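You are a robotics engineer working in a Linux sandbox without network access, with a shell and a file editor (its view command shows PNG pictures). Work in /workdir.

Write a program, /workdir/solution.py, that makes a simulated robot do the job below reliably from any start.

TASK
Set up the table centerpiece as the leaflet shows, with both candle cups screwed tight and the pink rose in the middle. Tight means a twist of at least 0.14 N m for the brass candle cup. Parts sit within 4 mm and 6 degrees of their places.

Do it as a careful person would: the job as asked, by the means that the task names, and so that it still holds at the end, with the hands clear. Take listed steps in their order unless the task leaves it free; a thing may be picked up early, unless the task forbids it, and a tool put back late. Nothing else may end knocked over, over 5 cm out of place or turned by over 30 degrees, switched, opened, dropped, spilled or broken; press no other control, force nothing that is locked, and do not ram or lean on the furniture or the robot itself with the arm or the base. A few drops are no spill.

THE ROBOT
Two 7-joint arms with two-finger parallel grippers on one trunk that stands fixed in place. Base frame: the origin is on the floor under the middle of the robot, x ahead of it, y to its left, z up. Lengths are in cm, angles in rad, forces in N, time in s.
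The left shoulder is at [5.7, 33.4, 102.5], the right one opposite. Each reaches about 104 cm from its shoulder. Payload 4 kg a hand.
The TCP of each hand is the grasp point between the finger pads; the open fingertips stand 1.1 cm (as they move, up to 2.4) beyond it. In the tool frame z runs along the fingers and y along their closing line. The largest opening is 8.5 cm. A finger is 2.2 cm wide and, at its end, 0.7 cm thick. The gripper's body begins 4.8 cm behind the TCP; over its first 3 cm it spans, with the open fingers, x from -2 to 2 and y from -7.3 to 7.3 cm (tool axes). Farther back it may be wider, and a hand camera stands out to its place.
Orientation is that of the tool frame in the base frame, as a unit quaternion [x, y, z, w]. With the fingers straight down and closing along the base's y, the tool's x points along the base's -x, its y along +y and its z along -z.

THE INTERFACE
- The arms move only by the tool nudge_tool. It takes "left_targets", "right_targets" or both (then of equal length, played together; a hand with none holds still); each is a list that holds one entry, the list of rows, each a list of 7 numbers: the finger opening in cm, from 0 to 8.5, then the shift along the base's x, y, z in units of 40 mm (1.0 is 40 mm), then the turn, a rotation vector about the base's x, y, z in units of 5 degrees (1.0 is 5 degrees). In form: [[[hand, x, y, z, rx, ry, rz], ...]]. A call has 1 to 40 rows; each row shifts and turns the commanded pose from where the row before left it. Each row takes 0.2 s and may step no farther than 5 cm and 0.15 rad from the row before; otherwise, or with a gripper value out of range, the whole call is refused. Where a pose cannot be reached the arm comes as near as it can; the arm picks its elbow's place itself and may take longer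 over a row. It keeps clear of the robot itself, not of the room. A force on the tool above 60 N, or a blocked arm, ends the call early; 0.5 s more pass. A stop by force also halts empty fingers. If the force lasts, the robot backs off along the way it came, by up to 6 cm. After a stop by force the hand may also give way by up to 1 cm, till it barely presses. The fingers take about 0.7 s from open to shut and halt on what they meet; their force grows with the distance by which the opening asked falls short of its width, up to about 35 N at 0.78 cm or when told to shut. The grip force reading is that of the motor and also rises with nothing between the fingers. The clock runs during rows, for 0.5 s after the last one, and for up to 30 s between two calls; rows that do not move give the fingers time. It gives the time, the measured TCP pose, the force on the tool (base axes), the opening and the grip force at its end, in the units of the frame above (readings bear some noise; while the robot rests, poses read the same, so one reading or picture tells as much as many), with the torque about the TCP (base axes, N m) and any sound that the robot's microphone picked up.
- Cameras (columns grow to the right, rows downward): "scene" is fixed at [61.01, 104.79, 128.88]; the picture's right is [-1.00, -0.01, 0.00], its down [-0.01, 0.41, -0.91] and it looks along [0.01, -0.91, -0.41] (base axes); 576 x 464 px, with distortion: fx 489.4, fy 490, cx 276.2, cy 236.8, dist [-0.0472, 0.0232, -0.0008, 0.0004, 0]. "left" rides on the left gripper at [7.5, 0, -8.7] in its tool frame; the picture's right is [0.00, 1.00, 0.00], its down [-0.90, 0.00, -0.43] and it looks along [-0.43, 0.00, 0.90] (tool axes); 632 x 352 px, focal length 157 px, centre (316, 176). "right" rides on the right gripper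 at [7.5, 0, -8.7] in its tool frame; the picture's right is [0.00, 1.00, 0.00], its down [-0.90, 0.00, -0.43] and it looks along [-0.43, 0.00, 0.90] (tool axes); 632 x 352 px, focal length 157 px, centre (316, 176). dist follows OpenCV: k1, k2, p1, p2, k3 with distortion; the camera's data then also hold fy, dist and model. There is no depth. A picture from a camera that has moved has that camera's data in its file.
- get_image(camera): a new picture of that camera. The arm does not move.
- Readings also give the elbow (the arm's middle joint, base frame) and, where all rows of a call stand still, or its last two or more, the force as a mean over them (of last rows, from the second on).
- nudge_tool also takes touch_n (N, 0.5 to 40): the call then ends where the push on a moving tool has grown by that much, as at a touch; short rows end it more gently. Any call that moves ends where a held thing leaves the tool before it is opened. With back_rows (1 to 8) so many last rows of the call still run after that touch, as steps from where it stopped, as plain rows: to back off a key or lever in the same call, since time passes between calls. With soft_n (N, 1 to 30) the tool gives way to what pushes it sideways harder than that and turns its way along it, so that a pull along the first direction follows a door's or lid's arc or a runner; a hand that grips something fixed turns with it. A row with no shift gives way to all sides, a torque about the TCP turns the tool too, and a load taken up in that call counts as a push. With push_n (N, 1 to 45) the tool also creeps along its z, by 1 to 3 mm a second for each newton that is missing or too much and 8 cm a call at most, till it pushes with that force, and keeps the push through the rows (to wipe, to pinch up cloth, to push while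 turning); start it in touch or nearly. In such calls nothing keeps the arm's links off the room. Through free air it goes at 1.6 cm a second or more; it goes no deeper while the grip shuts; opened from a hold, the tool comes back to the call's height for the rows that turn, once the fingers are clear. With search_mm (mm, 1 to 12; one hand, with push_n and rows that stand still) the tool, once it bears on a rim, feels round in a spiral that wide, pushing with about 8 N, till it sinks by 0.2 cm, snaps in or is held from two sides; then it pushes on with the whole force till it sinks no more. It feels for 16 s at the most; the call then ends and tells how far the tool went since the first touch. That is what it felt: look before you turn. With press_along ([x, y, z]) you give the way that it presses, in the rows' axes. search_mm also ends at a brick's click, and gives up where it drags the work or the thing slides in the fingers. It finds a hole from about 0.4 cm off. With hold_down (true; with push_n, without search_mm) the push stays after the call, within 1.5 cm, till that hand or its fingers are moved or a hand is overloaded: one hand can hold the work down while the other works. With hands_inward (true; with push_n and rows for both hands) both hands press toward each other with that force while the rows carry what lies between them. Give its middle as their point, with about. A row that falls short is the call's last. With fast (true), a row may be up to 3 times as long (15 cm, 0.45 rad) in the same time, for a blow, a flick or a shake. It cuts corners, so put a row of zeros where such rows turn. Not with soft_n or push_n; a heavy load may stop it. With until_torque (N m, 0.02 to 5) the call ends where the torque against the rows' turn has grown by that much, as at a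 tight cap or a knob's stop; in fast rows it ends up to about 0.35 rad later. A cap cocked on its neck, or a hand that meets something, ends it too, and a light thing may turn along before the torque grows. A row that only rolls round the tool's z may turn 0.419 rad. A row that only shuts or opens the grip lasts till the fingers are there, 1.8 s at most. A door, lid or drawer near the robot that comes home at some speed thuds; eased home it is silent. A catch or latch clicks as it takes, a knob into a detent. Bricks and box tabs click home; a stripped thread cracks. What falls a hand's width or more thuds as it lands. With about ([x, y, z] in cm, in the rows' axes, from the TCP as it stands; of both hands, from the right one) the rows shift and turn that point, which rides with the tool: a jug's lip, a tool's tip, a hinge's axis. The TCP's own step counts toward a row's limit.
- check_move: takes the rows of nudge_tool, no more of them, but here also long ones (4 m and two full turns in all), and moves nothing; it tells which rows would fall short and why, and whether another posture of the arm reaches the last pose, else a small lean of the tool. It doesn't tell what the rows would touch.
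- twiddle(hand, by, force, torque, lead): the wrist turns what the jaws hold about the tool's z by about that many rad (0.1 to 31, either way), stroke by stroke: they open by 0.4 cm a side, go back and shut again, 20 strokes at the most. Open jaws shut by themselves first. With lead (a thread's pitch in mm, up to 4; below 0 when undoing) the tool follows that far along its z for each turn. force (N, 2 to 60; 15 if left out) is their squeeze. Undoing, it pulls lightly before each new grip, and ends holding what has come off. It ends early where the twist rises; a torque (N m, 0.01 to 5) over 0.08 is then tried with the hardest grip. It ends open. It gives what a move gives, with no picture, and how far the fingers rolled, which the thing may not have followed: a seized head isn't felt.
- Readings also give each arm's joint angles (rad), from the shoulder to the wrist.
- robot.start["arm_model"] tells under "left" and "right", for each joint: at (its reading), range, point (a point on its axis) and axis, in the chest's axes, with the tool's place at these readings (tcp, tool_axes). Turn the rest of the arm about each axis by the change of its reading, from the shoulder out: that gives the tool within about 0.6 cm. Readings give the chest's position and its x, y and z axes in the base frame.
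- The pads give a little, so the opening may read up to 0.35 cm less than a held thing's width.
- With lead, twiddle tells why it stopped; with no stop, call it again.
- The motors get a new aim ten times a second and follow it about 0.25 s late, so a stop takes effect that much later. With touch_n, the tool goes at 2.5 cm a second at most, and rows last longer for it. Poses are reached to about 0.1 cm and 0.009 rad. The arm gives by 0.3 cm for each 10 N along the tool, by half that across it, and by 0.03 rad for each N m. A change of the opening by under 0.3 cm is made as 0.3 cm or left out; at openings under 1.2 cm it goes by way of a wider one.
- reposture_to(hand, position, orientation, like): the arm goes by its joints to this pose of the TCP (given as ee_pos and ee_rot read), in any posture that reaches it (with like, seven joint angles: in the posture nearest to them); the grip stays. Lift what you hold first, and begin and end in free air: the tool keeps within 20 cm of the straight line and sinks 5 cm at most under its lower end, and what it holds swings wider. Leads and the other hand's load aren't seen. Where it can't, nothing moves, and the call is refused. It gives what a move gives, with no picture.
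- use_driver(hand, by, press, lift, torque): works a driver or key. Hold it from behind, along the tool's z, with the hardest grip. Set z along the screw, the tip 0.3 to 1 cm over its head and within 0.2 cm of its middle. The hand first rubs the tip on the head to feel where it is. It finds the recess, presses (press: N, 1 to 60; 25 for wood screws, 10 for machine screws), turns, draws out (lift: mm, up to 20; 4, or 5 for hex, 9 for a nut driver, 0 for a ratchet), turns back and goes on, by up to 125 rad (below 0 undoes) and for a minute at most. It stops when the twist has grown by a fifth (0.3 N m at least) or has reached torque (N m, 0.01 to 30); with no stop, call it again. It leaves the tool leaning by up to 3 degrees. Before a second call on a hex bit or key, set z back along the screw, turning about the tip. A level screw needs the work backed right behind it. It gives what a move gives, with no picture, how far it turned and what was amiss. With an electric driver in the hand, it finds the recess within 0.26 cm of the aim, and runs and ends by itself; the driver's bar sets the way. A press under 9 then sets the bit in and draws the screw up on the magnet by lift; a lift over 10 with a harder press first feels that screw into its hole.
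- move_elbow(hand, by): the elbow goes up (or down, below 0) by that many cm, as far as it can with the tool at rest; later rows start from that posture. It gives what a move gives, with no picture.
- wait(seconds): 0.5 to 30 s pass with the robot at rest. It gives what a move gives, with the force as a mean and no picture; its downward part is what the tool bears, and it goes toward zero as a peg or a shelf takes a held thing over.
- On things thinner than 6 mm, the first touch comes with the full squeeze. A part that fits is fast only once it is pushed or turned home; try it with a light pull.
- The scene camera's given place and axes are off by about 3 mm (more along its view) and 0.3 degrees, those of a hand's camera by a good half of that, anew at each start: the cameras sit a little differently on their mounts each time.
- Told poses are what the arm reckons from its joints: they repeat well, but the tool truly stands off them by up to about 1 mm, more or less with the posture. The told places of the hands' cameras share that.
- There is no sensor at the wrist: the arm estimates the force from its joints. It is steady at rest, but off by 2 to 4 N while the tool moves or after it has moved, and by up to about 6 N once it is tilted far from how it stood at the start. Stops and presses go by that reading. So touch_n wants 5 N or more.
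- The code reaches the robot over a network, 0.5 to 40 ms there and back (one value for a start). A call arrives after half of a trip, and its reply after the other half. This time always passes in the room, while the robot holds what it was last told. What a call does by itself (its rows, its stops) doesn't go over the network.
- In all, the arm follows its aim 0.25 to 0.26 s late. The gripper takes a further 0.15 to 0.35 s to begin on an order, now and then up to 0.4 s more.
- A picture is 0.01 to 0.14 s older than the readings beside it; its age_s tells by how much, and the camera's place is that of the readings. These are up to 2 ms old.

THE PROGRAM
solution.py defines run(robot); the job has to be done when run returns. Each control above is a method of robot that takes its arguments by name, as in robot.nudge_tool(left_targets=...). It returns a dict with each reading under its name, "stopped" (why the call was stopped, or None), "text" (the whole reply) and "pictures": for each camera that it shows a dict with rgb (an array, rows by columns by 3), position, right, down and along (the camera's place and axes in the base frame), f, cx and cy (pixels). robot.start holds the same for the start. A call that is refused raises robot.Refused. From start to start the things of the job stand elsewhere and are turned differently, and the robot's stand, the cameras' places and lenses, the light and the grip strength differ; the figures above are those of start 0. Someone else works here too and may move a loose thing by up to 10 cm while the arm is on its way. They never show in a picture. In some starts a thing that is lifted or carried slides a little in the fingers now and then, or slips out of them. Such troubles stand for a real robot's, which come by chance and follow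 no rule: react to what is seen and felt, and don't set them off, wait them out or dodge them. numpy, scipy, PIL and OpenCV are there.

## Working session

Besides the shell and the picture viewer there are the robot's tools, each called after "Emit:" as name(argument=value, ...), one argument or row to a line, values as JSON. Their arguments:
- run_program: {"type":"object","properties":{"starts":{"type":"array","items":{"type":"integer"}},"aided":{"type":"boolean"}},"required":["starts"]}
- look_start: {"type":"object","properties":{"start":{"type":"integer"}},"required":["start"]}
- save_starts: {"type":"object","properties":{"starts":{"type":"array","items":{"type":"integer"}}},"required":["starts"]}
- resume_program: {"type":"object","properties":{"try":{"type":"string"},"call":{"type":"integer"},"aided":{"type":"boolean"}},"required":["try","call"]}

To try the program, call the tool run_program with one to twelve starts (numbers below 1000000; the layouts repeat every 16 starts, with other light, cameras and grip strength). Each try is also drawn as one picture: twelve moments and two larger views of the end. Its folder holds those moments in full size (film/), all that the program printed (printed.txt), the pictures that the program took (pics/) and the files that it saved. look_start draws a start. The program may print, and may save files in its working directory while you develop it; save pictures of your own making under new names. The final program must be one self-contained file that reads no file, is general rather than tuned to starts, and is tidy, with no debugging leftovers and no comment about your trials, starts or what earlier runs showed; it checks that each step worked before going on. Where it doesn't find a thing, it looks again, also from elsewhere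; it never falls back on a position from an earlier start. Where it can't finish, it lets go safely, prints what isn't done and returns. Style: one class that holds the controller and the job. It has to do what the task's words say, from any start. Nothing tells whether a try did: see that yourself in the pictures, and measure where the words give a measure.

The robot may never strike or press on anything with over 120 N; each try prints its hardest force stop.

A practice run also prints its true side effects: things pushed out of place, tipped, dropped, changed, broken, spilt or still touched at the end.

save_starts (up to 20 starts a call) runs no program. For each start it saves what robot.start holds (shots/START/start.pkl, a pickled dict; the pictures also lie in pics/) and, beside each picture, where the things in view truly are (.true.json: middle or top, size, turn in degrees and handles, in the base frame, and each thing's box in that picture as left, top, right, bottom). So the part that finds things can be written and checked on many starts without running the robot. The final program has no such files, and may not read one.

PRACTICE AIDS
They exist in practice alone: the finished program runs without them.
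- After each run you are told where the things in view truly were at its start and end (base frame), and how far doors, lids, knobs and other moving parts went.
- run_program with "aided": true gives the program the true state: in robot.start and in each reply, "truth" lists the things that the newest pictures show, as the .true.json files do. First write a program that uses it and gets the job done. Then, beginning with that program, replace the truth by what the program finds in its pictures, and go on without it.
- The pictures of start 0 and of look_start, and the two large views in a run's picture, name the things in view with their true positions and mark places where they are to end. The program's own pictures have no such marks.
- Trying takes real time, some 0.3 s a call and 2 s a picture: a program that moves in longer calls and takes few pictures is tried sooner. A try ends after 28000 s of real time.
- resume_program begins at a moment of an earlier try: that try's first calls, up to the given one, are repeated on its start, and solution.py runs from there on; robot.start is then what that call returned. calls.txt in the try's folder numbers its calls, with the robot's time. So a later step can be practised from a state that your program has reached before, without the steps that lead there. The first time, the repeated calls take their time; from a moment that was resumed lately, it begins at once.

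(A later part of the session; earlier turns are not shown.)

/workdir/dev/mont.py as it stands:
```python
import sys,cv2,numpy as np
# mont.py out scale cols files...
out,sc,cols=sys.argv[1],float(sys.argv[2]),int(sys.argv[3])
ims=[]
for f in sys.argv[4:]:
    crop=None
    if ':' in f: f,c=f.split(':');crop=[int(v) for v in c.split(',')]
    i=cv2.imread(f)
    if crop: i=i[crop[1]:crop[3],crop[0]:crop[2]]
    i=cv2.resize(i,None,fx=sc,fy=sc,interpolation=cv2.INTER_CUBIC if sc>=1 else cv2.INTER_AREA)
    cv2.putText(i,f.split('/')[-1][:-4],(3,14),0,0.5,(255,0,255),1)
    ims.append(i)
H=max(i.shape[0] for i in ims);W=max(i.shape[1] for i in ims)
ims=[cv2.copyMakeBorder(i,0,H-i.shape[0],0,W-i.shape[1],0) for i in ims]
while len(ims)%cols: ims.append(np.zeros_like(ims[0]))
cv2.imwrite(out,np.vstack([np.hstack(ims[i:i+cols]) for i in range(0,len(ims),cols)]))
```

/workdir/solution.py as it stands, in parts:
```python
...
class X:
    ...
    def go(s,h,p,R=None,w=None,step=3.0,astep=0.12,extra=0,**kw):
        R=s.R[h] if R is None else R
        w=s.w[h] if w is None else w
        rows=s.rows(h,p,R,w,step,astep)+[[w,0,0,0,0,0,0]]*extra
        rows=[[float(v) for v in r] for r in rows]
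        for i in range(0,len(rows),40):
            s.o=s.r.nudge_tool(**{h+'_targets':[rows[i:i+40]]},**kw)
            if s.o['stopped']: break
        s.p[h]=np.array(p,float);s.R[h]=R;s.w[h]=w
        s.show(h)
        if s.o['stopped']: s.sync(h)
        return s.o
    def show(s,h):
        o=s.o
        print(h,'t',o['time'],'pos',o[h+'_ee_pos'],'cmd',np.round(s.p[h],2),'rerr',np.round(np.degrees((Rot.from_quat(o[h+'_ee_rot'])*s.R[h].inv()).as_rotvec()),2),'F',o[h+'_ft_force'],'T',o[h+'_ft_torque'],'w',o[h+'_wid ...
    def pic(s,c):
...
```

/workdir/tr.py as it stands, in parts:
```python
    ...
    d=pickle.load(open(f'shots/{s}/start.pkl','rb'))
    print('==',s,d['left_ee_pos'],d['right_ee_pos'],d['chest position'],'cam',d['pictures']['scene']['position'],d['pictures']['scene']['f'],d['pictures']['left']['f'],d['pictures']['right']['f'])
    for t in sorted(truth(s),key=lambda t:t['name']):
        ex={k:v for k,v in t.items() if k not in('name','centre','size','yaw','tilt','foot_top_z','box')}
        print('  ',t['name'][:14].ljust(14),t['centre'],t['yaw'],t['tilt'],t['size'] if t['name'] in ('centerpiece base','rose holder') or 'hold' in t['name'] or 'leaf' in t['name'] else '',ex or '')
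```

View /workdir/v/a.png

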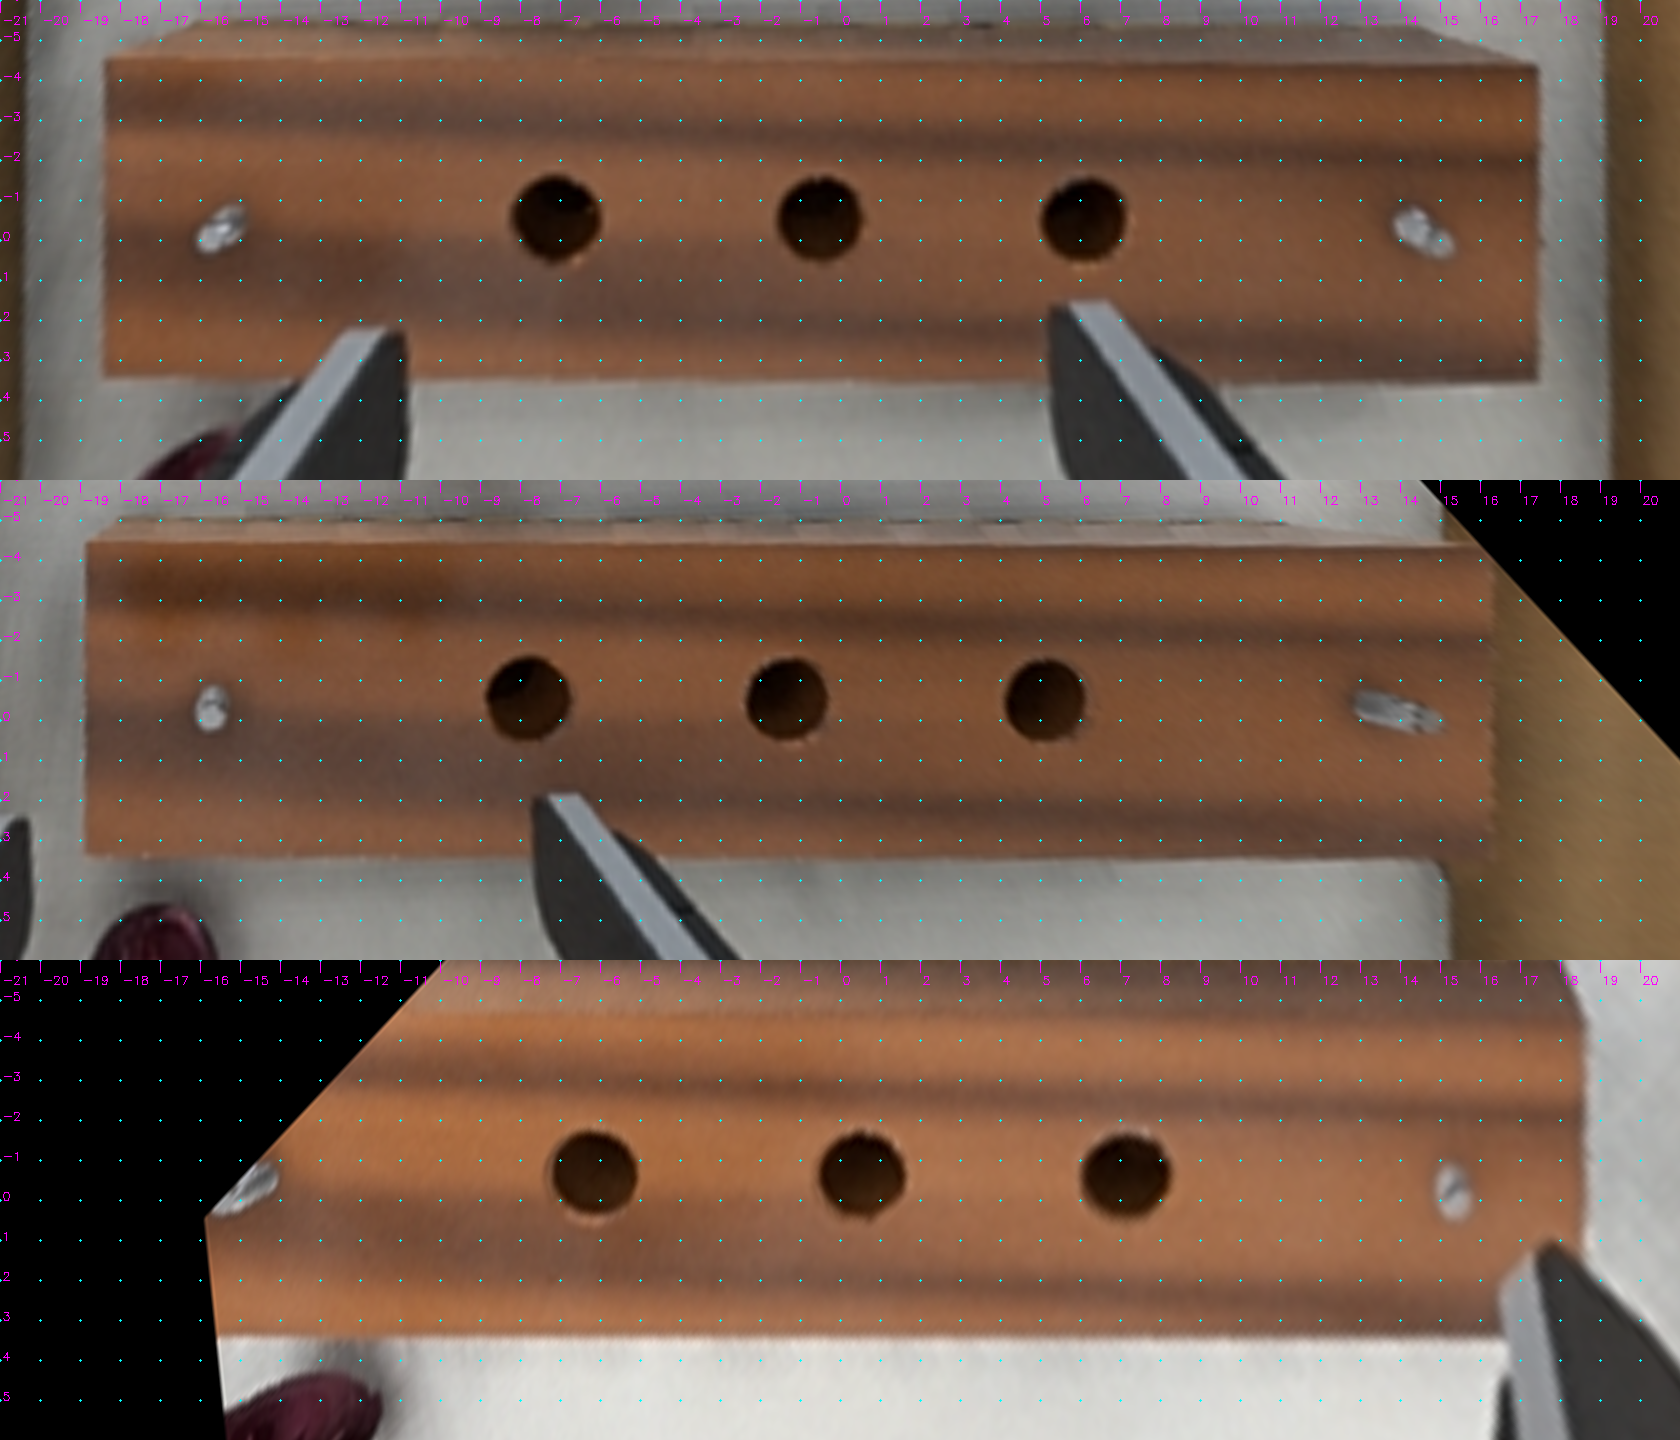

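```bash
cd /workdir; cat > dev/ex1.py <<'E'
import numpy as np, os, sys, time, pickle
from scipy.spatial.transform import Rotation as Rot
def tool(az, tilt, roll=180.0):
    """z leans from straight down by tilt toward azimuth az; roll 180: camera outward/up"""
    return (Rot.from_euler('z',az,degrees=True)*Rot.from_euler('y',180-tilt,degrees=True)*Rot.from_euler('z',roll,degrees=True))
def Rz(a): return Rot.from_euler('z',a).as_matrix()
def Ry(a): return Rot.from_euler('y',a).as_matrix()
def wrap(a): return (a+np.pi)%(2*np.pi)-np.pi
LIM=np.array([3.054,2.199,3.054,2.53,3.054,2.042,3.054])
def ik(h,p,R,sw):
    sg=1 if h=='left' else -1
    S=np.array([6,33*sg,102.48]);L1,L2,L3=42.08,31.43,30.95
    R=R.as_matrix();W=np.array(p)-R[:,2]*L3;d=W-S;D=np.linalg.norm(d);u=d/D
    c=(D*D-L1*L1-L2*L2)/(2*L1*L2)
    if c>1: c=0.999
    q4=np.arccos(c);a=np.arctan2(L2*np.sin(q4),L1+L2*c)
    up=np.array([0,0,1.])-u*u[2];up/=np.linalg.norm(up);side=np.cross(up,u)*sg
    n=up*np.cos(sw)+side*np.sin(sw)
    z3=u*np.cos(a)+n*np.sin(a);x3=u*np.sin(a)-n*np.cos(a);R3=np.stack([x3,np.cross(z3,x3),z3],1)
    q1=np.arctan2(z3[1],z3[0]);q2=np.arccos(z3[2]);q3=np.arctan2(R3[2,1],-R3[2,0])
    M=(R3@Ry(q4)).T@R@np.diag([-1,-1,1.])
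    out=[]
    for s in(1,-1):
        q6=s*np.arccos(M[2,2]);q5=np.arctan2(s*M[1,2],s*M[0,2]);q7=np.arctan2(s*M[2,1],-s*M[2,0])
        out.append(np.array([-sg*q1,q2,sg*q3,q4,sg*q5,q6,sg*q7]))
    return out
def best(h,p,R):
    c=[(np.sum((q/LIM)**6*[1,1,1,0,1,1,1])+0.3*(sw-0.3)**2+0.2*(q[4]/2)**2,i,q) for i,sw in enumerate(np.linspace(-0.6,1.4,21)) for q in ik(h,p,R,sw)]
    return min(c,key=lambda t:t[0])[2]
class X:
    def __init__(s,robot):
        s.r=robot; s.o=robot.start; s.truth=robot.start.get('truth')
        s.w={h:8.5 for h in('left','right')}
        if 'left_ee_pos' not in s.o: s.o=robot.wait(seconds=0.5)
    def p(s,h): return np.array(s.o[h+'_ee_pos'])
    def R(s,h): return Rot.from_quat(s.o[h+'_ee_rot'])
    def rows(s,h,p,R,w,step,astep):
        d=np.array(p)-s.p(h); rv=(R*s.R(h).inv()).as_rotvec()
        n=max(1,int(np.ceil(max(np.linalg.norm(d)/step,np.linalg.norm(rv)/astep))))
        return [[w,*(d/n/4),*(np.degrees(rv)/n/5)]]*n
    def nudge(s,h,rows,**kw):
        rows=[[float(v) for v in r] for r in rows]
        for i in range(0,len(rows),40):
            s.o=s.r.nudge_tool(**{h+'_targets':[rows[i:i+40]]},**kw)
            if s.o['stopped']: break
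        s.w[h]=rows[-1][0]
        s.show(h);return s.o
    def go(s,h,p,R=None,w=None,step=3.0,astep=0.12,extra=0,**kw):
        R=s.R(h) if R is None else R
        w=s.w[h] if w is None else w
        return s.nudge(h,s.rows(h,p,R,w,step,astep)+[[w,0,0,0,0,0,0]]*extra,**kw)
    def by(s,h,d,**kw): return s.go(h,s.p(h)+d,**kw)
    def grip(s,h,w): return s.nudge(h,[[w,0,0,0,0,0,0]]*2)
    def rep(s,h,p,R):
        q=best(h,p,R);print('like',np.round(q,2))
        s.o=s.r.reposture_to(hand=h,position=[float(v) for v in p],orientation=[float(v) for v in R.as_quat()],like=[float(v) for v in q]);s.show(h)
    def show(s,h):
        o=s.o
        ex=[l for l in o['text'].split('\n') if not l.startswith(('left_','right_','time','chest','left joints','right joints'))]
        print(h[0],'t',o['time'],o[h+'_ee_pos'],'z',np.round(s.R(h).as_matrix()[:,2],3),'F',o[h+'_ft_force'],'T',o[h+'_ft_torque'],'w',o[h+'_width'],o[h+'_grasp_force'],'q',np.round(o[h+'_joint angles'],2).tolist(),ex or '')
    def pic(s,c):
        o=s.r.get_image(camera=c); s.truth=o.get('truth'); return o
    def find(s,name,near):
        T=[t for t in s.truth if name in t['name']]
        t=min(T,key=lambda t:np.linalg.norm(np.array(t['centre'][:2])-near[:2]));print('  truth',t['name'],t['centre'],t['yaw'],t['tilt'],t['foot_top_z']);return t
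E
cat dev/ex1.py > solution.py; cat >> solution.py <<'E'
def run(robot):
    x=X(robot);L='left'
    x.rep(L,[55,25,108],tool(0,0))
    x.go(L,[57.6,21.6,88],tool(45,0),w=6);x.pic(L)
    x.go(L,[57.6,21.6,84],tool(45,0),w=6);x.pic(L)
    c=x.find('cup',[57,22])['centre']
    x.go(L,[c[0],c[1],86],tool(45,0),w=6);x.pic(L)
    c=x.find('cup',c)['centre']
    x.go(L,[c[0],c[1],80],tool(45,0))
    x.go(L,[c[0],c[1],78.3],tool(45,0));x.pic(L)
    x.grip(L,0);x.pic(L);x.find('cup',c)
    x.by(L,[0,0,10]);x.pic(L);x.find('cup',c)
    x.go(L,[50,12,104],tool(0,0))
    x.rep('right',[48,-10,110],tool(90,80))
    x.go('right',[50,4,98],tool(90,100));x.pic('right')
    x.go('right',[50,2,102],tool(90,90));x.pic('right')
    x.go('right',[45,-15,112],tool(90,80))
    a=np.radians(44.2);st=np.array([69.8,19.5])-15.5*np.array([np.cos(a),np.sin(a)])
    x.go(L,[*st,88],tool(0,0));x.pic(L)
    x.go(L,[*st,83.3],tool(0,0));x.pic(L);x.find('cup',st)
    x.go(L,[*st,81],tool(0,0),step=0.2,touch_n=5);x.pic(L);x.find('cup',st)
E
```

```text
(no output)
```

Emit:
run_program(
  starts=[0],
  aided=true,
)

```text
start 0: the program ran to its end; ended at 32 s after 27 calls; force stops 0; side effects: cp cup1 is still touched; picture: runs/004_start0/film.png
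truly, at the start (base frame, cm): centerpiece base middle [69.8, 19.5, 76.2], turned -136.0 degrees; glass tube vase middle [78.2, 41.9, 78.4], turned -158.0 degrees; white silk rose middle [39.0, 12.1, 75.2], turned 118.0 degrees; glass tube vase middle [88.4, 17.8, 78.4], turned -162.0 degrees; pink silk rose middle [66.5, -6.1, 75.2], turned -159.0 degrees; glass tube vase middle [91.6, 48.4, 78.4], turned 101.0 degrees; white silk rose middle [48.7, 1.1, 83.4], turned -57.0 degrees; red taper candle middle [97.6, 31.8, 82.7], turned -135.0 degrees; red taper candle middle [58.4, -9.1, 82.7], turned -137.0 degrees; brass candle cup middle [66.5, 33.9, 75.8], turned 83.0 degrees; brass candle cup middle [57.6, 21.6, 75.8], turned -134.0 degrees; rose holder middle [51.2, -1.5, 75.8], turned -137.0 degrees
truly, at the end (base frame, cm): centerpiece base middle [69.8, 19.5, 76.2], turned -136.0 degrees; glass tube vase middle [78.2, 41.9, 78.4], turned -158.0 degrees; white silk rose middle [39.0, 12.1, 75.2], turned 118.0 degrees; glass tube vase middle [88.4, 17.8, 78.4], turned -162.0 degrees; pink silk rose middle [66.5, -6.1, 75.2], turned -159.0 degrees; glass tube vase middle [91.6, 48.4, 78.4], turned 101.0 degrees; white silk rose middle [48.7, 1.1, 83.4], turned -57.0 degrees; red taper candle middle [97.6, 31.8, 82.7], turned -135.0 degrees; red taper candle middle [58.4, -9.1, 82.7], turned -137.0 degrees; brass candle cup middle [66.5, 33.9, 75.8], turned 83.0 degrees; brass candle cup middle [58.6, 8.8, 79.9], turned -179.0 degrees; rose holder middle [51.2, -1.5, 75.8], turned -137.0 degrees; centerpiece leaflet middle [94.9, 0.0, 87.3], turned -129.0 degrees; vase holder middle [90.2, 39.2, 75.8], turned -135.0 degrees
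 -1.08] 
  truth brass candle cup [57.6, 21.7, 85.9] -134.0 0 [84.0, 87.7]
l t 19.0 [50.03, 11.98, 103.98] z [ 0.002  0.004 -1.   ] F [1.7, -1.8, -1.4] T [0.09, 0.18, -0.02] w 2.97 34.6 q [0.24, 0.46, -0.34, 1.3, 0.16, 1.4, -0.57] 
like [-0.88  0.85 -1.16  1.87 -0.84  0.92  2.07]
r t 23.1 [47.94, -9.98, 109.98] z [ 0.001  0.985 -0.17 ] F [-4.7, -1.6, 1.4] T [0.05, -0.33, -0.46] w 8.51 0.0 q [-0.86, 0.88, -1.14, 1.84, -0.82, 0.92, 2.07] 
r t 24.9 [48.56, -7.62, 107.99] z [ 0.006  0.99  -0.138] F [-5.1, -0.9, 1.1] T [0.11, -0.42, -0.5] w 8.51 0.1 q [-0.79, 0.93, -1.11, 1.87, -0.9, 0.85, 2.21] ['the right upper arm leant on something, up to 67 N', 'hardest press of base, trunk or arm so far: 62 N', 'stops so far: 1', 'stopped in row 3 (right hand): the arm was blocked (upper arm on something outside); the commanded pose is now the measured one']
r t 25.8 [48.69, -6.15, 106.93] z [ 0.005  0.992 -0.127] F [-3.8, -1.0, 1.6] T [0.11, -0.29, -0.36] w 8.51 0.0 q [-0.75, 0.97, -1.11, 1.88, -0.92, 0.8, 2.25] ['the right upper arm leant on something, up to 14 N', 'hardest press of base, trunk or arm so far: 62 N', 'stops so far: 2', 'stopped in row 2 (right hand): the arm was blocked; the commanded pose is now the measured one']
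r t 27.2 [45.04, -15.02, 112.07] z [ 0.003  0.985 -0.172] F [-3.0, -1.8, 3.5] T [-0.08, -0.35, -0.29] w 8.51 0.1 q [-1.02, 0.79, -1.14, 1.88, -0.82, 1.07, 2.07] ['the right upper arm leant on something, up to 9 N', 'hardest press of base, trunk or arm so far: 62 N', 'stops so far: 2']
l t 29.1 [58.67, 8.57, 88.06] z [ 0.004  0.002 -1.   ] F [2.2, -0.1, -0.9] T [-0.11, 0.34, -0.03] w 2.97 34.7 q [0.29, 0.8, -0.28, 1.23, 0.22, 1.14, -0.58] ['hardest press of base, trunk or arm so far: 62 N', 'stops so far: 2']
l t 30.0 [58.71, 8.76, 83.24] z [-0.002 -0.006 -1.   ] F [0.0, -0.3, -1.8] T [-0.01, -0.02, 0.07] w 2.97 35.1 q [0.29, 0.86, -0.26, 1.28, 0.23, 1.03, -0.59] ['hardest press of base, trunk or arm so far: 62 N', 'stops so far: 2']
  truth brass candle cup [58.7, 8.7, 80.7] -179.0 0 [78.8, 82.6]
l t 31.6 [58.63, 8.81, 82.4] z [-0.008 -0.002 -1.   ] F [0.3, -0.4, -2.5] T [0.05, 0.09, 0.02] w 2.97 34.6 q [0.29, 0.87, -0.26, 1.28, 0.23, 1.02, -0.59] ['hardest press of base, trunk or arm so far: 62 N', 'stops so far: 2', "stopped in row 5 (left hand): the force on the tool changed by as much as was asked; the commanded pose now lies on the row's line, as far along as the tool got"]
  truth brass candle cup [58.6, 8.8, 79.9] -179.0 0 [78.0, 81.7]
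```

```bash
cd /workdir/runs/004_start0; cat printed.txt | head -24; ls pics/*.png; cd pics;  python3 /workdir/dev/mont.py /workdir/v/a.png 1.5 2 $(ls *.png | grep -v ^000 | sed -n '2p;4,7p;9,11p')
```

```text
like [-0.05  0.47 -0.36  1.17  0.16  1.53 -0.29]
l t 8.7 [55.01, 24.98, 107.99] z [-0.004  0.002 -1.   ] F [0.4, 1.1, 0.4] T [-0.51, -0.08, 0.02] w 8.51 0.0 q [-0.04, 0.48, -0.36, 1.15, 0.16, 1.54, -0.29] 
l t 10.7 [57.57, 21.67, 87.91] z [ 0.003  0.003 -1.   ] F [-1.4, 1.2, 0.8] T [-0.28, -0.23, -0.05] w 6.05 0.0 q [0.14, 0.68, -0.13, 1.46, 0.1, 1.01, -1.08] 
l t 11.6 [57.61, 21.59, 84.1] z [ 0.001 -0.002 -1.   ] F [-0.9, 0.7, 2.2] T [-0.24, -0.2, 0.03] w 6.05 0.2 q [0.14, 0.73, -0.12, 1.5, 0.1, 0.92, -1.08] 
  truth brass candle cup [57.6, 21.6, 75.8] -134.0 0 [74.0, 77.7]
l t 12.3 [57.6, 21.58, 85.98] z [ 0.001 -0.002 -1.   ] F [0.3, -0.7, 1.6] T [0.1, 0.07, 0.0] w 6.05 0.1 q [0.14, 0.7, -0.12, 1.48, 0.1, 0.97, -1.07] 
  truth brass candle cup [57.6, 21.6, 75.8] -134.0 0 [74.0, 77.7]
l t 13.3 [57.59, 21.55, 79.92] z [-0.002 -0.001 -1.   ] F [1.5, -1.3, 2.2] T [0.08, 0.11, 0.04] w 6.05 0.1 q [0.15, 0.79, -0.11, 1.53, 0.1, 0.83, -1.08] 
l t 14.0 [57.6, 21.63, 78.36] z [-0.002 -0.001 -1.   ] F [2.4, -1.0, 0.1] T [0.07, 0.33, -0.15] w 6.05 0.0 q [0.15, 0.82, -0.1, 1.54, 0.1, 0.79, -1.09] 
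l t 15.7 [57.63, 21.64, 78.39] z [ 0.001 -0.002 -1.   ] F [1.5, -0.7, 0.4] T [0.08, 0.2, -0.16] w 2.97 35.0 q [0.15, 0.82, -0.1, 1.54, 0.1, 0.79, -1.09] 
  truth brass candle cup [57.6, 21.6, 75.9] -134.0 0 [74.0, 77.7]
l t 17.1 [57.57, 21.69, 88.4] z [ 0.  0. -1.] F [2.4, -0.8, 0.3] T [0.0, 0.3, 0.06] w 2.97 34.8 q [0.14, 0.67, -0.13, 1.45, 0.09, 1.03, -1.08] 
  truth brass candle cup [57.6, 21.7, 85.9] -134.0 0 [84.0, 87.7]
l t 19.0 [50.03, 11.98, 103.98] z [ 0.002  0.004 -1.   ] F [1.7, -1.8, -1.4] T [0.09, 0.18, -0.02] w 2.97 34.6 q [0.24, 0.46, -0.34, 1.3, 0.16, 1.4, -0.57] 
like [-0.88  0.85 -1.16  1.87 -0.84  0.92  2.07]
r t 23.1 [47.94, -9.98, 109.98] z [ 0.001  0.985 -0.17 ] F [-4.7, -1.6, 1.4] T [0.05, -0.33, -0.46] w 8.51 0.0 q [-0.86, 0.88, -1.14, 1.84, -0.82, 0.92, 2.07] 
r t 24.9 [48.56, -7.62, 107.99] z [ 0.006  0.99  -0.138] F [-5.1, -0.9, 1.1] T [0.11, -0.42, -0.5] w 8.51 0.1 q [-0.79, 0.93, -1.11, 1.87, -0.9, 0.85, 2.21] ['the right upper arm leant on something, up to 67 N', 'hardest press of base, trunk or arm so far: 62 N', 'stops so far: 1', 'stopped in row 3 (right hand): the arm was blocked (upper arm on something outside); the commanded pose is now the measured one']
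r t 25.8 [48.69, -6.15, 106.93] z [ 0.005  0.992 -0.127] F [-3.8, -1.0, 1.6] T [0.11, -0.29, -0.36] w 8.51 0.0 q [-0.75, 0.97, -1.11, 1.88, -0.92, 0.8, 2.25] ['the right upper arm leant on something, up to 14 N', 'hardest press of base, trunk or arm so far: 62 N', 'stops so far: 2', 'stopped in row 2 (right hand): the arm was blocked; the commanded pose is now the measured one']
r t 27.2 [45.04, -15.02, 112.07] z [ 0.003  0.985 -0.172] F [-3.0, -1.8, 3.5] T [-0.08, -0.35, -0.29] w 8.51 0.1 q [-1.02, 0.79, -1.14, 1.88, -0.82, 1.07, 2.07] ['the right upper arm leant on something, up to 9 N', 'hardest press of base, trunk or arm so far: 62 N', 'stops so far: 2']
l t 29.1 [58.67, 8.57, 88.06] z [ 0.004  0.002 -1.   ] F [2.2, -0.1, -0.9] T [-0.11, 0.34, -0.03] w 2.97 34.7 q [0.29, 0.8, -0.28, 1.23, 0.22, 1.14, -0.58] ['hardest press of base, trunk or arm so far: 62 N', 'stops so far: 2']
l t 30.0 [58.71, 8.76, 83.24] z [-0.002 -0.006 -1.   ] F [0.0, -0.3, -1.8] T [-0.01, -0.02, 0.07] w 2.97 35.1 q [0.29, 0.86, -0.26, 1.28, 0.23, 1.03, -0.59] ['hardest press of base, trunk or arm so far: 62 N', 'stops so far: 2']
  truth brass candle cup [58.7, 8.7, 80.7] -179.0 0 [78.8, 82.6]
l t 31.6 [58.63, 8.81, 82.4] z [-0.008 -0.002 -1.   ] F [0.3, -0.4, -2.5] T [0.05, 0.09, 0.02] w 2.97 34.6 q [0.29, 0.87, -0.26, 1.28, 0.23, 1.02, -0.59] ['hardest press of base, trunk or arm so far: 62 N', 'stops so far: 2', "stopped in row 5 (left hand): the force on the tool changed by as much as was asked; the commanded pose now lies on the row's line, as far along as the tool got"]
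  truth brass candle cup [58.6, 8.8, 79.9] -179.0 0 [78.0, 81.7]
pics/000_left.png
pics/000_right.png
pics/000_scene.png
pics/004_left.png
pics/006_left.png
pics/008_left.png
pics/012_left.png
pics/014_left.png
pics/016_left.png
pics/021_right.png
pics/023_right.png
pics/027_left.png
pics/029_left.png
pics/031_left.png
```

View /workdir/v/a.png

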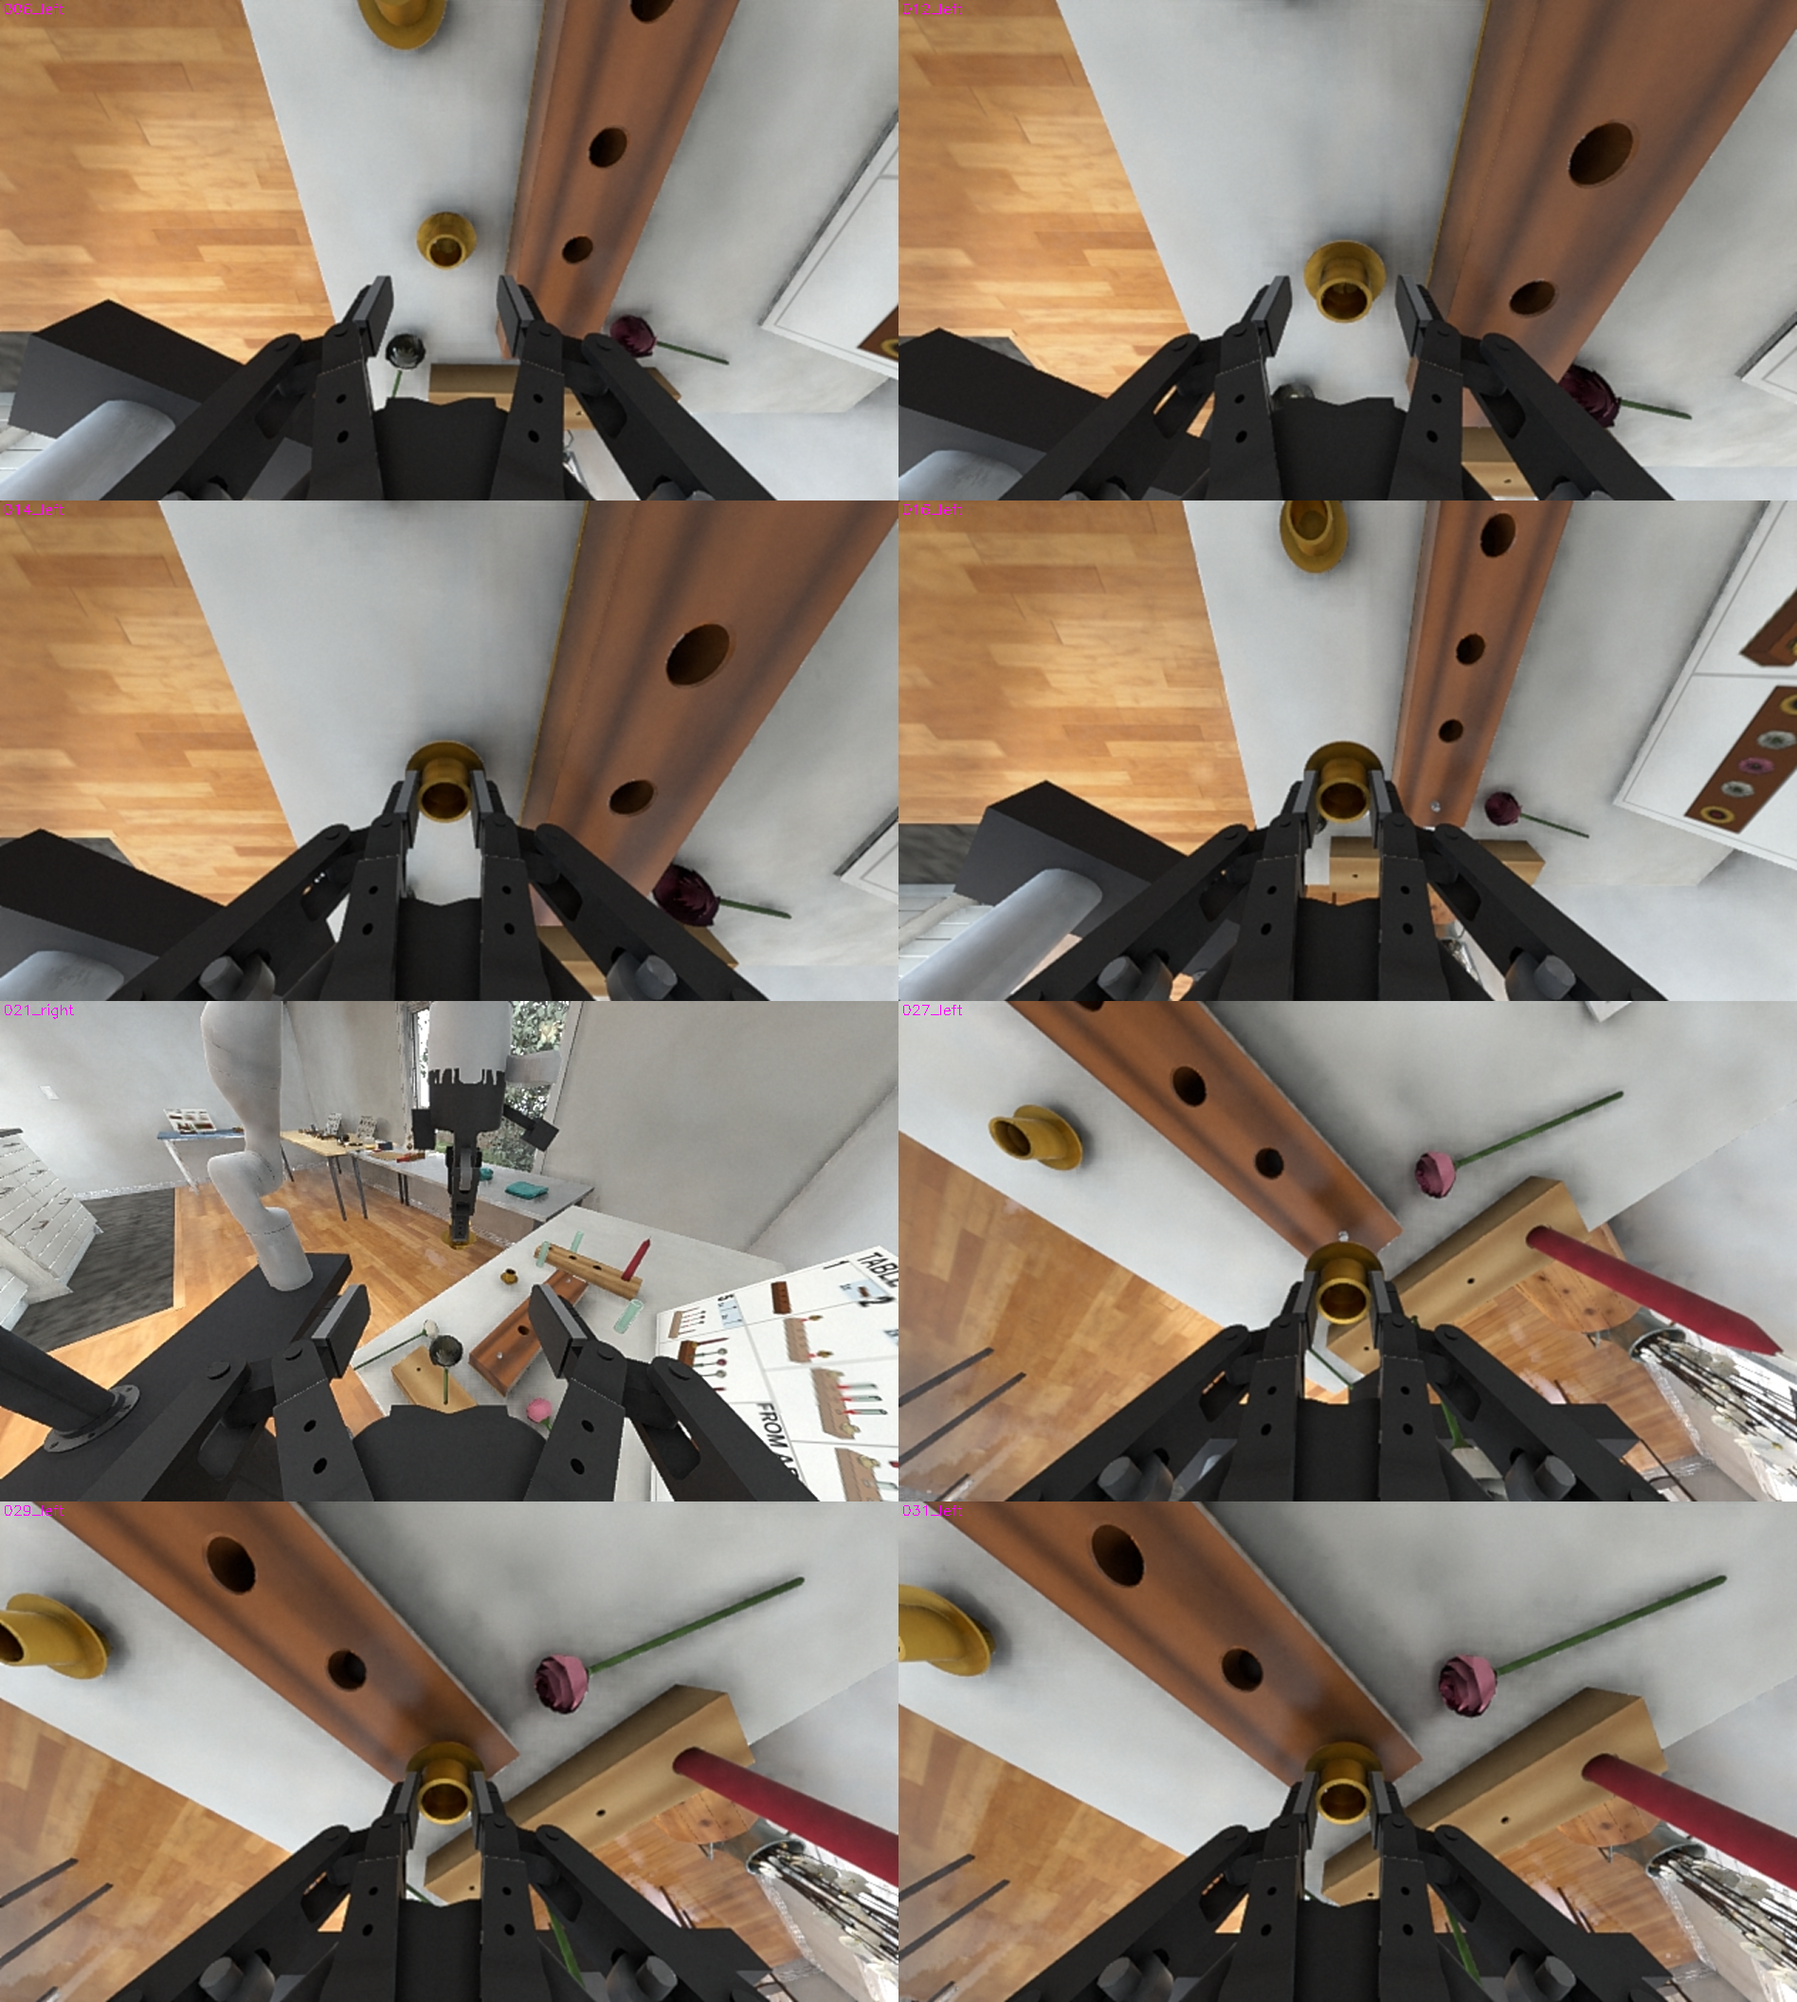

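View /workdir/runs/004_start0/film.png

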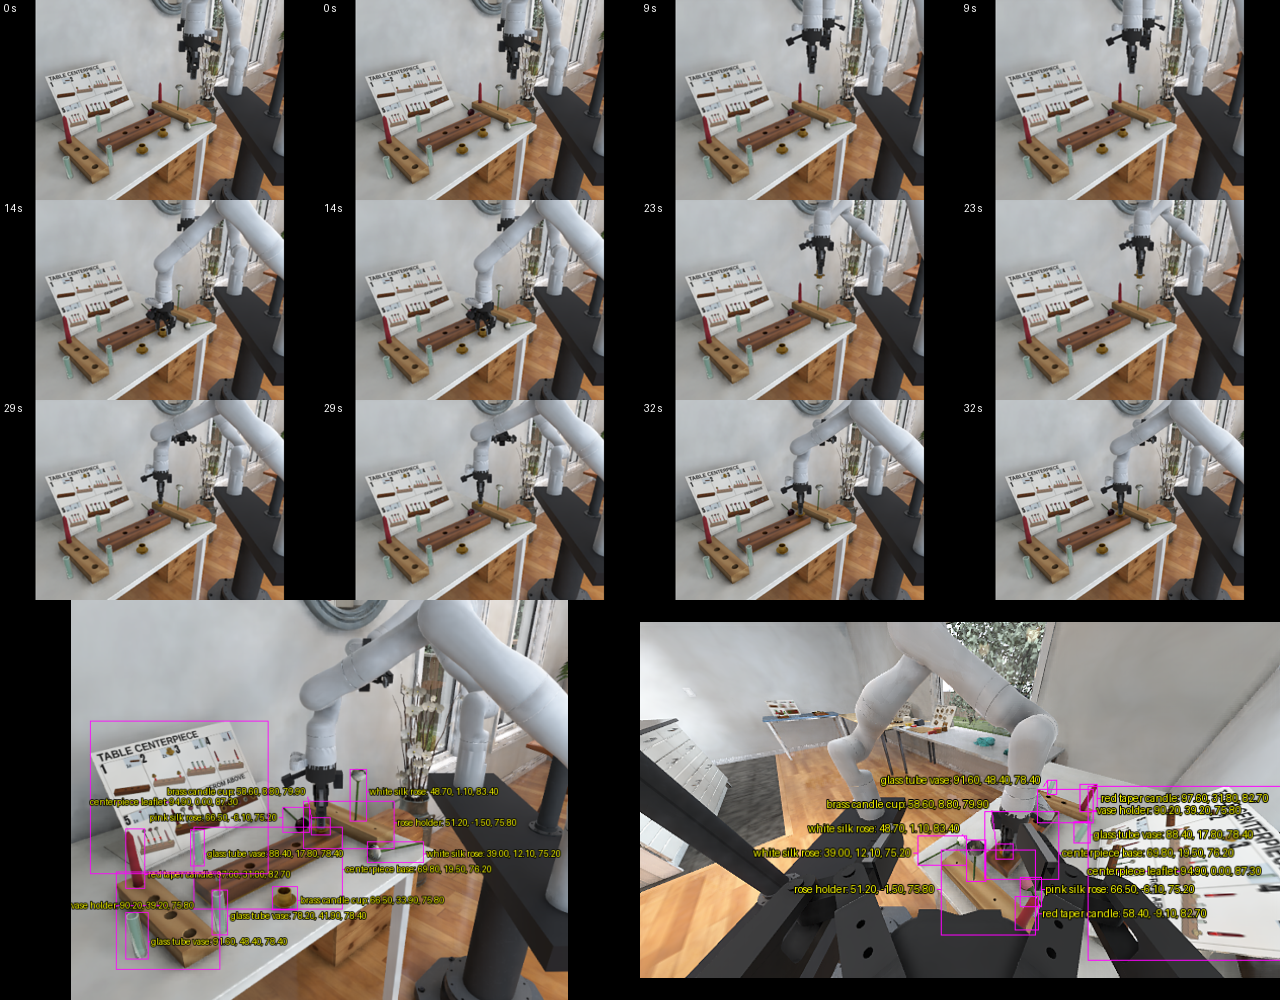

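```bash
cd /workdir; cat dev/ex1.py > solution.py; cat >> solution.py <<'E'
def run(robot):
    x=X(robot);L='left';x.w[L]=0
    x.pic(L);x.find('cup',[58,8])
    x.o=robot.wait(seconds=1);x.show(L)
    for i in range(6):
        x.o=robot.twiddle(hand=L,by=6.3,force=15,torque=0.2,lead=1.0);x.show(L)
        x.pic(L);x.find('cup',[58,8]);x.find('base',[58,8])
E
```

```text
(no output)
```

Emit:
resume_program(
  try="004_start0",
  call=27,
  aided=true,
)

```text
start 0: the program ran to its end; ended at 171 s after 14 calls; force stops 0; side effects: none; picture: runs/005_start0/film.png
truly, at the start (base frame, cm): centerpiece base middle [69.8, 19.5, 76.2], turned -136.0 degrees; glass tube vase middle [78.2, 41.9, 78.4], turned -158.0 degrees; white silk rose middle [39.0, 12.1, 75.2], turned 118.0 degrees; glass tube vase middle [88.4, 17.8, 78.4], turned -162.0 degrees; pink silk rose middle [66.5, -6.1, 75.2], turned -159.0 degrees; glass tube vase middle [91.6, 48.4, 78.4], turned 101.0 degrees; white silk rose middle [48.7, 1.1, 83.4], turned -57.0 degrees; red taper candle middle [97.6, 31.8, 82.7], turned -135.0 degrees; red taper candle middle [58.4, -9.1, 82.7], turned -137.0 degrees; brass candle cup middle [66.5, 33.9, 75.8], turned 83.0 degrees; brass candle cup middle [57.6, 21.6, 75.8], turned -134.0 degrees; rose holder middle [51.2, -1.5, 75.8], turned -137.0 degrees
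truly, at the end (base frame, cm): centerpiece base middle [69.8, 19.5, 76.2], turned -136.0 degrees; glass tube vase middle [78.2, 41.9, 78.4], turned -158.0 degrees; white silk rose middle [39.0, 12.1, 75.2], turned 118.0 degrees; glass tube vase middle [88.4, 17.8, 78.4], turned -162.0 degrees; pink silk rose middle [66.5, -6.1, 75.2], turned -159.0 degrees; glass tube vase middle [91.6, 48.4, 78.4], turned 101.0 degrees; white silk rose middle [48.7, 1.1, 83.4], turned -57.0 degrees; red taper candle middle [97.6, 31.8, 82.7], turned -135.0 degrees; red taper candle middle [58.4, -9.1, 82.7], turned -137.0 degrees; brass candle cup middle [66.5, 33.9, 75.8], turned 83.0 degrees; brass candle cup middle [58.6, 8.8, 79.5], turned -34.0 degrees; rose holder middle [51.2, -1.5, 75.8], turned -137.0 degrees; centerpiece leaflet middle [94.9, 0.0, 87.3], turned -129.0 degrees; vase holder middle [90.2, 39.2, 75.8], turned -135.0 degrees
 [1.2, -0.5, 0.6] T [-0.02, 0.03, -0.08] w 4.49 0.0 q [0.06, 1.0, -0.79, 1.27, 0.7, 1.16, 2.27] ['hardest press of base, trunk or arm so far: 62 N', 'stops so far: 2', 'fingers rolled: 6.301', 'strokes: 3']
  truth brass candle cup [58.6, 8.8, 79.8] -179.0 0 [77.9, 81.6]
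  truth centerpiece base [69.8, 19.5, 76.2] -136.0 0 [74.0, 78.5]
l t 87.2 [58.62, 8.77, 82.42] z [-0.004  0.008 -1.   ] F [0.3, -0.7, 2.0] T [0.03, -0.01, 0.04] w 4.49 0.1 q [0.09, 0.97, -0.72, 1.27, 0.65, 1.14, 2.33] ['hardest press of base, trunk or arm so far: 62 N', 'stops so far: 2', 'fingers rolled: 6.301', 'strokes: 3']
  truth brass candle cup [58.6, 8.8, 79.7] 179.0 0 [77.8, 81.5]
  truth centerpiece base [69.8, 19.5, 76.2] -136.0 0 [74.0, 78.5]
l t 119.3 [58.7, 8.76, 82.3] z [ 0.     0.008 -1.   ] F [0.9, 0.5, -0.2] T [-0.14, 0.17, -0.03] w 4.49 0.1 q [0.1, 0.97, -0.71, 1.27, 0.64, 1.13, 2.35] ['hardest press of base, trunk or arm so far: 62 N', 'stops so far: 2', 'fingers rolled: 6.301', 'strokes: 3']
  truth brass candle cup [58.6, 8.8, 79.5] 178.0 0 [77.7, 81.4]
  truth centerpiece base [69.8, 19.5, 76.2] -136.0 0 [74.0, 78.5]
l t 146.8 [58.66, 8.78, 82.28] z [ 0.002  0.009 -1.   ] F [1.6, 0.6, 1.4] T [-0.16, 0.13, 0.03] w 4.49 0.1 q [0.15, 0.93, -0.58, 1.28, 0.53, 1.09, 1.89] ['hardest press of base, trunk or arm so far: 62 N', 'stops so far: 2', 'fingers rolled: 3.002', 'strokes: 3', 'stopped: the twist at the wrist rose to the torque asked for']
  truth brass candle cup [58.6, 8.8, 79.5] -32.0 0 [77.6, 81.3]
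  truth centerpiece base [69.8, 19.5, 76.2] -136.0 0 [74.0, 78.5]
l t 158.6 [58.65, 8.78, 82.29] z [ 0.004  0.009 -1.   ] F [1.5, 0.0, 1.2] T [-0.09, 0.14, 0.02] w 4.49 0.0 q [0.14, 0.94, -0.59, 1.28, 0.55, 1.09, 1.94] ['hardest press of base, trunk or arm so far: 62 N', 'stops so far: 2', 'fingers rolled: 0.035', 'strokes: 2', 'stopped: the twist at the wrist rose to the torque asked for']
  truth brass candle cup [58.6, 8.8, 79.5] -36.0 0 [77.6, 81.3]
  truth centerpiece base [69.8, 19.5, 76.2] -136.0 0 [74.0, 78.5]
l t 171.1 [58.68, 8.79, 82.3] z [ 0.008  0.003 -1.   ] F [2.8, -0.3, 1.1] T [-0.02, 0.32, -0.05] w 4.51 0.0 q [0.12, 0.95, -0.64, 1.29, 0.58, 1.09, 2.11] ['hardest press of base, trunk or arm so far: 62 N', 'stops so far: 2', 'fingers rolled: 0.035', 'strokes: 2', 'stopped: the twist at the wrist rose to the torque asked for']
  truth brass candle cup [58.6, 8.8, 79.5] -34.0 0 [77.6, 81.3]
  truth centerpiece base [69.8, 19.5, 76.2] -136.0 0 [74.0, 78.5]
```

```bash
cd /workdir; cat runs/005_start0/printed.txt | sed 's/.hardest press of base, trunk or arm so far: 62 N., .stops so far: 2.,*//' | head -8; ls runs; cd runs/005_start0/pics; ls
```

```text
  truth brass candle cup [58.6, 8.8, 80.0] -179.0 0 [78.1, 81.8]
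l t 33.1 [58.66, 8.74, 82.74] z [-0.006 -0.004 -1.   ] F [0.7, -0.3, -0.1] T [0.06, 0.14, -0.01] w 2.97 34.8 q [0.29, 0.87, -0.26, 1.28, 0.22, 1.03, -0.59] []
l t 55.5 [58.64, 8.8, 82.58] z [-0.006  0.002 -1.   ] F [1.2, -0.5, 0.6] T [-0.02, 0.03, -0.08] w 4.49 0.0 q [0.06, 1.0, -0.79, 1.27, 0.7, 1.16, 2.27] [ 'fingers rolled: 6.301', 'strokes: 3']
  truth brass candle cup [58.6, 8.8, 79.8] -179.0 0 [77.9, 81.6]
  truth centerpiece base [69.8, 19.5, 76.2] -136.0 0 [74.0, 78.5]
l t 87.2 [58.62, 8.77, 82.42] z [-0.004  0.008 -1.   ] F [0.3, -0.7, 2.0] T [0.03, -0.01, 0.04] w 4.49 0.1 q [0.09, 0.97, -0.72, 1.27, 0.65, 1.14, 2.33] [ 'fingers rolled: 6.301', 'strokes: 3']
  truth brass candle cup [58.6, 8.8, 79.7] 179.0 0 [77.8, 81.5]
  truth centerpiece base [69.8, 19.5, 76.2] -136.0 0 [74.0, 78.5]
002_start10
003_start0
004_start0
005_start0
032_left.json
032_left.png
033_left.json
033_left.png
037_left.json
037_left.png
040_left.json
040_left.png
043_left.json
043_left.png
046_left.json
046_left.png
049_left.json
049_left.png
052_left.json
052_left.png
```

```bash
cd /workdir; sed -i "s/'time','chest','left joints','right joints'/'time','chest','left joints','right joints','hardest press','stops so'/" dev/ex1.py; cat dev/ex1.py > solution.py; cat >> solution.py <<'E'
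def run(robot):
    x=X(robot);L='left';x.w[L]=0
    x.pic(L);x.find('cup',[58,8])
    x.o=robot.twiddle(hand=L,by=20.5,force=15,torque=0.07,lead=1.25);x.show(L)
    x.pic(L);x.find('cup',[58,8])
    x.grip(L,0)
    for i in range(26):
        x.nudge(L,[[0,0,0,0,0,0,-1.0 if i>5 else -2.0]]+[[0,0,0,0,0,0,0]]*3)
        print('   yaw',np.round(x.R(L).as_euler('ZYX',degrees=True)[0],1),[(t['yaw'],t['foot_top_z']) for t in x.o['truth'] if 'cup' in t['name'] and t['centre'][2]>77 or 'base' in t['name']])
E
```

```text
(no output)
```

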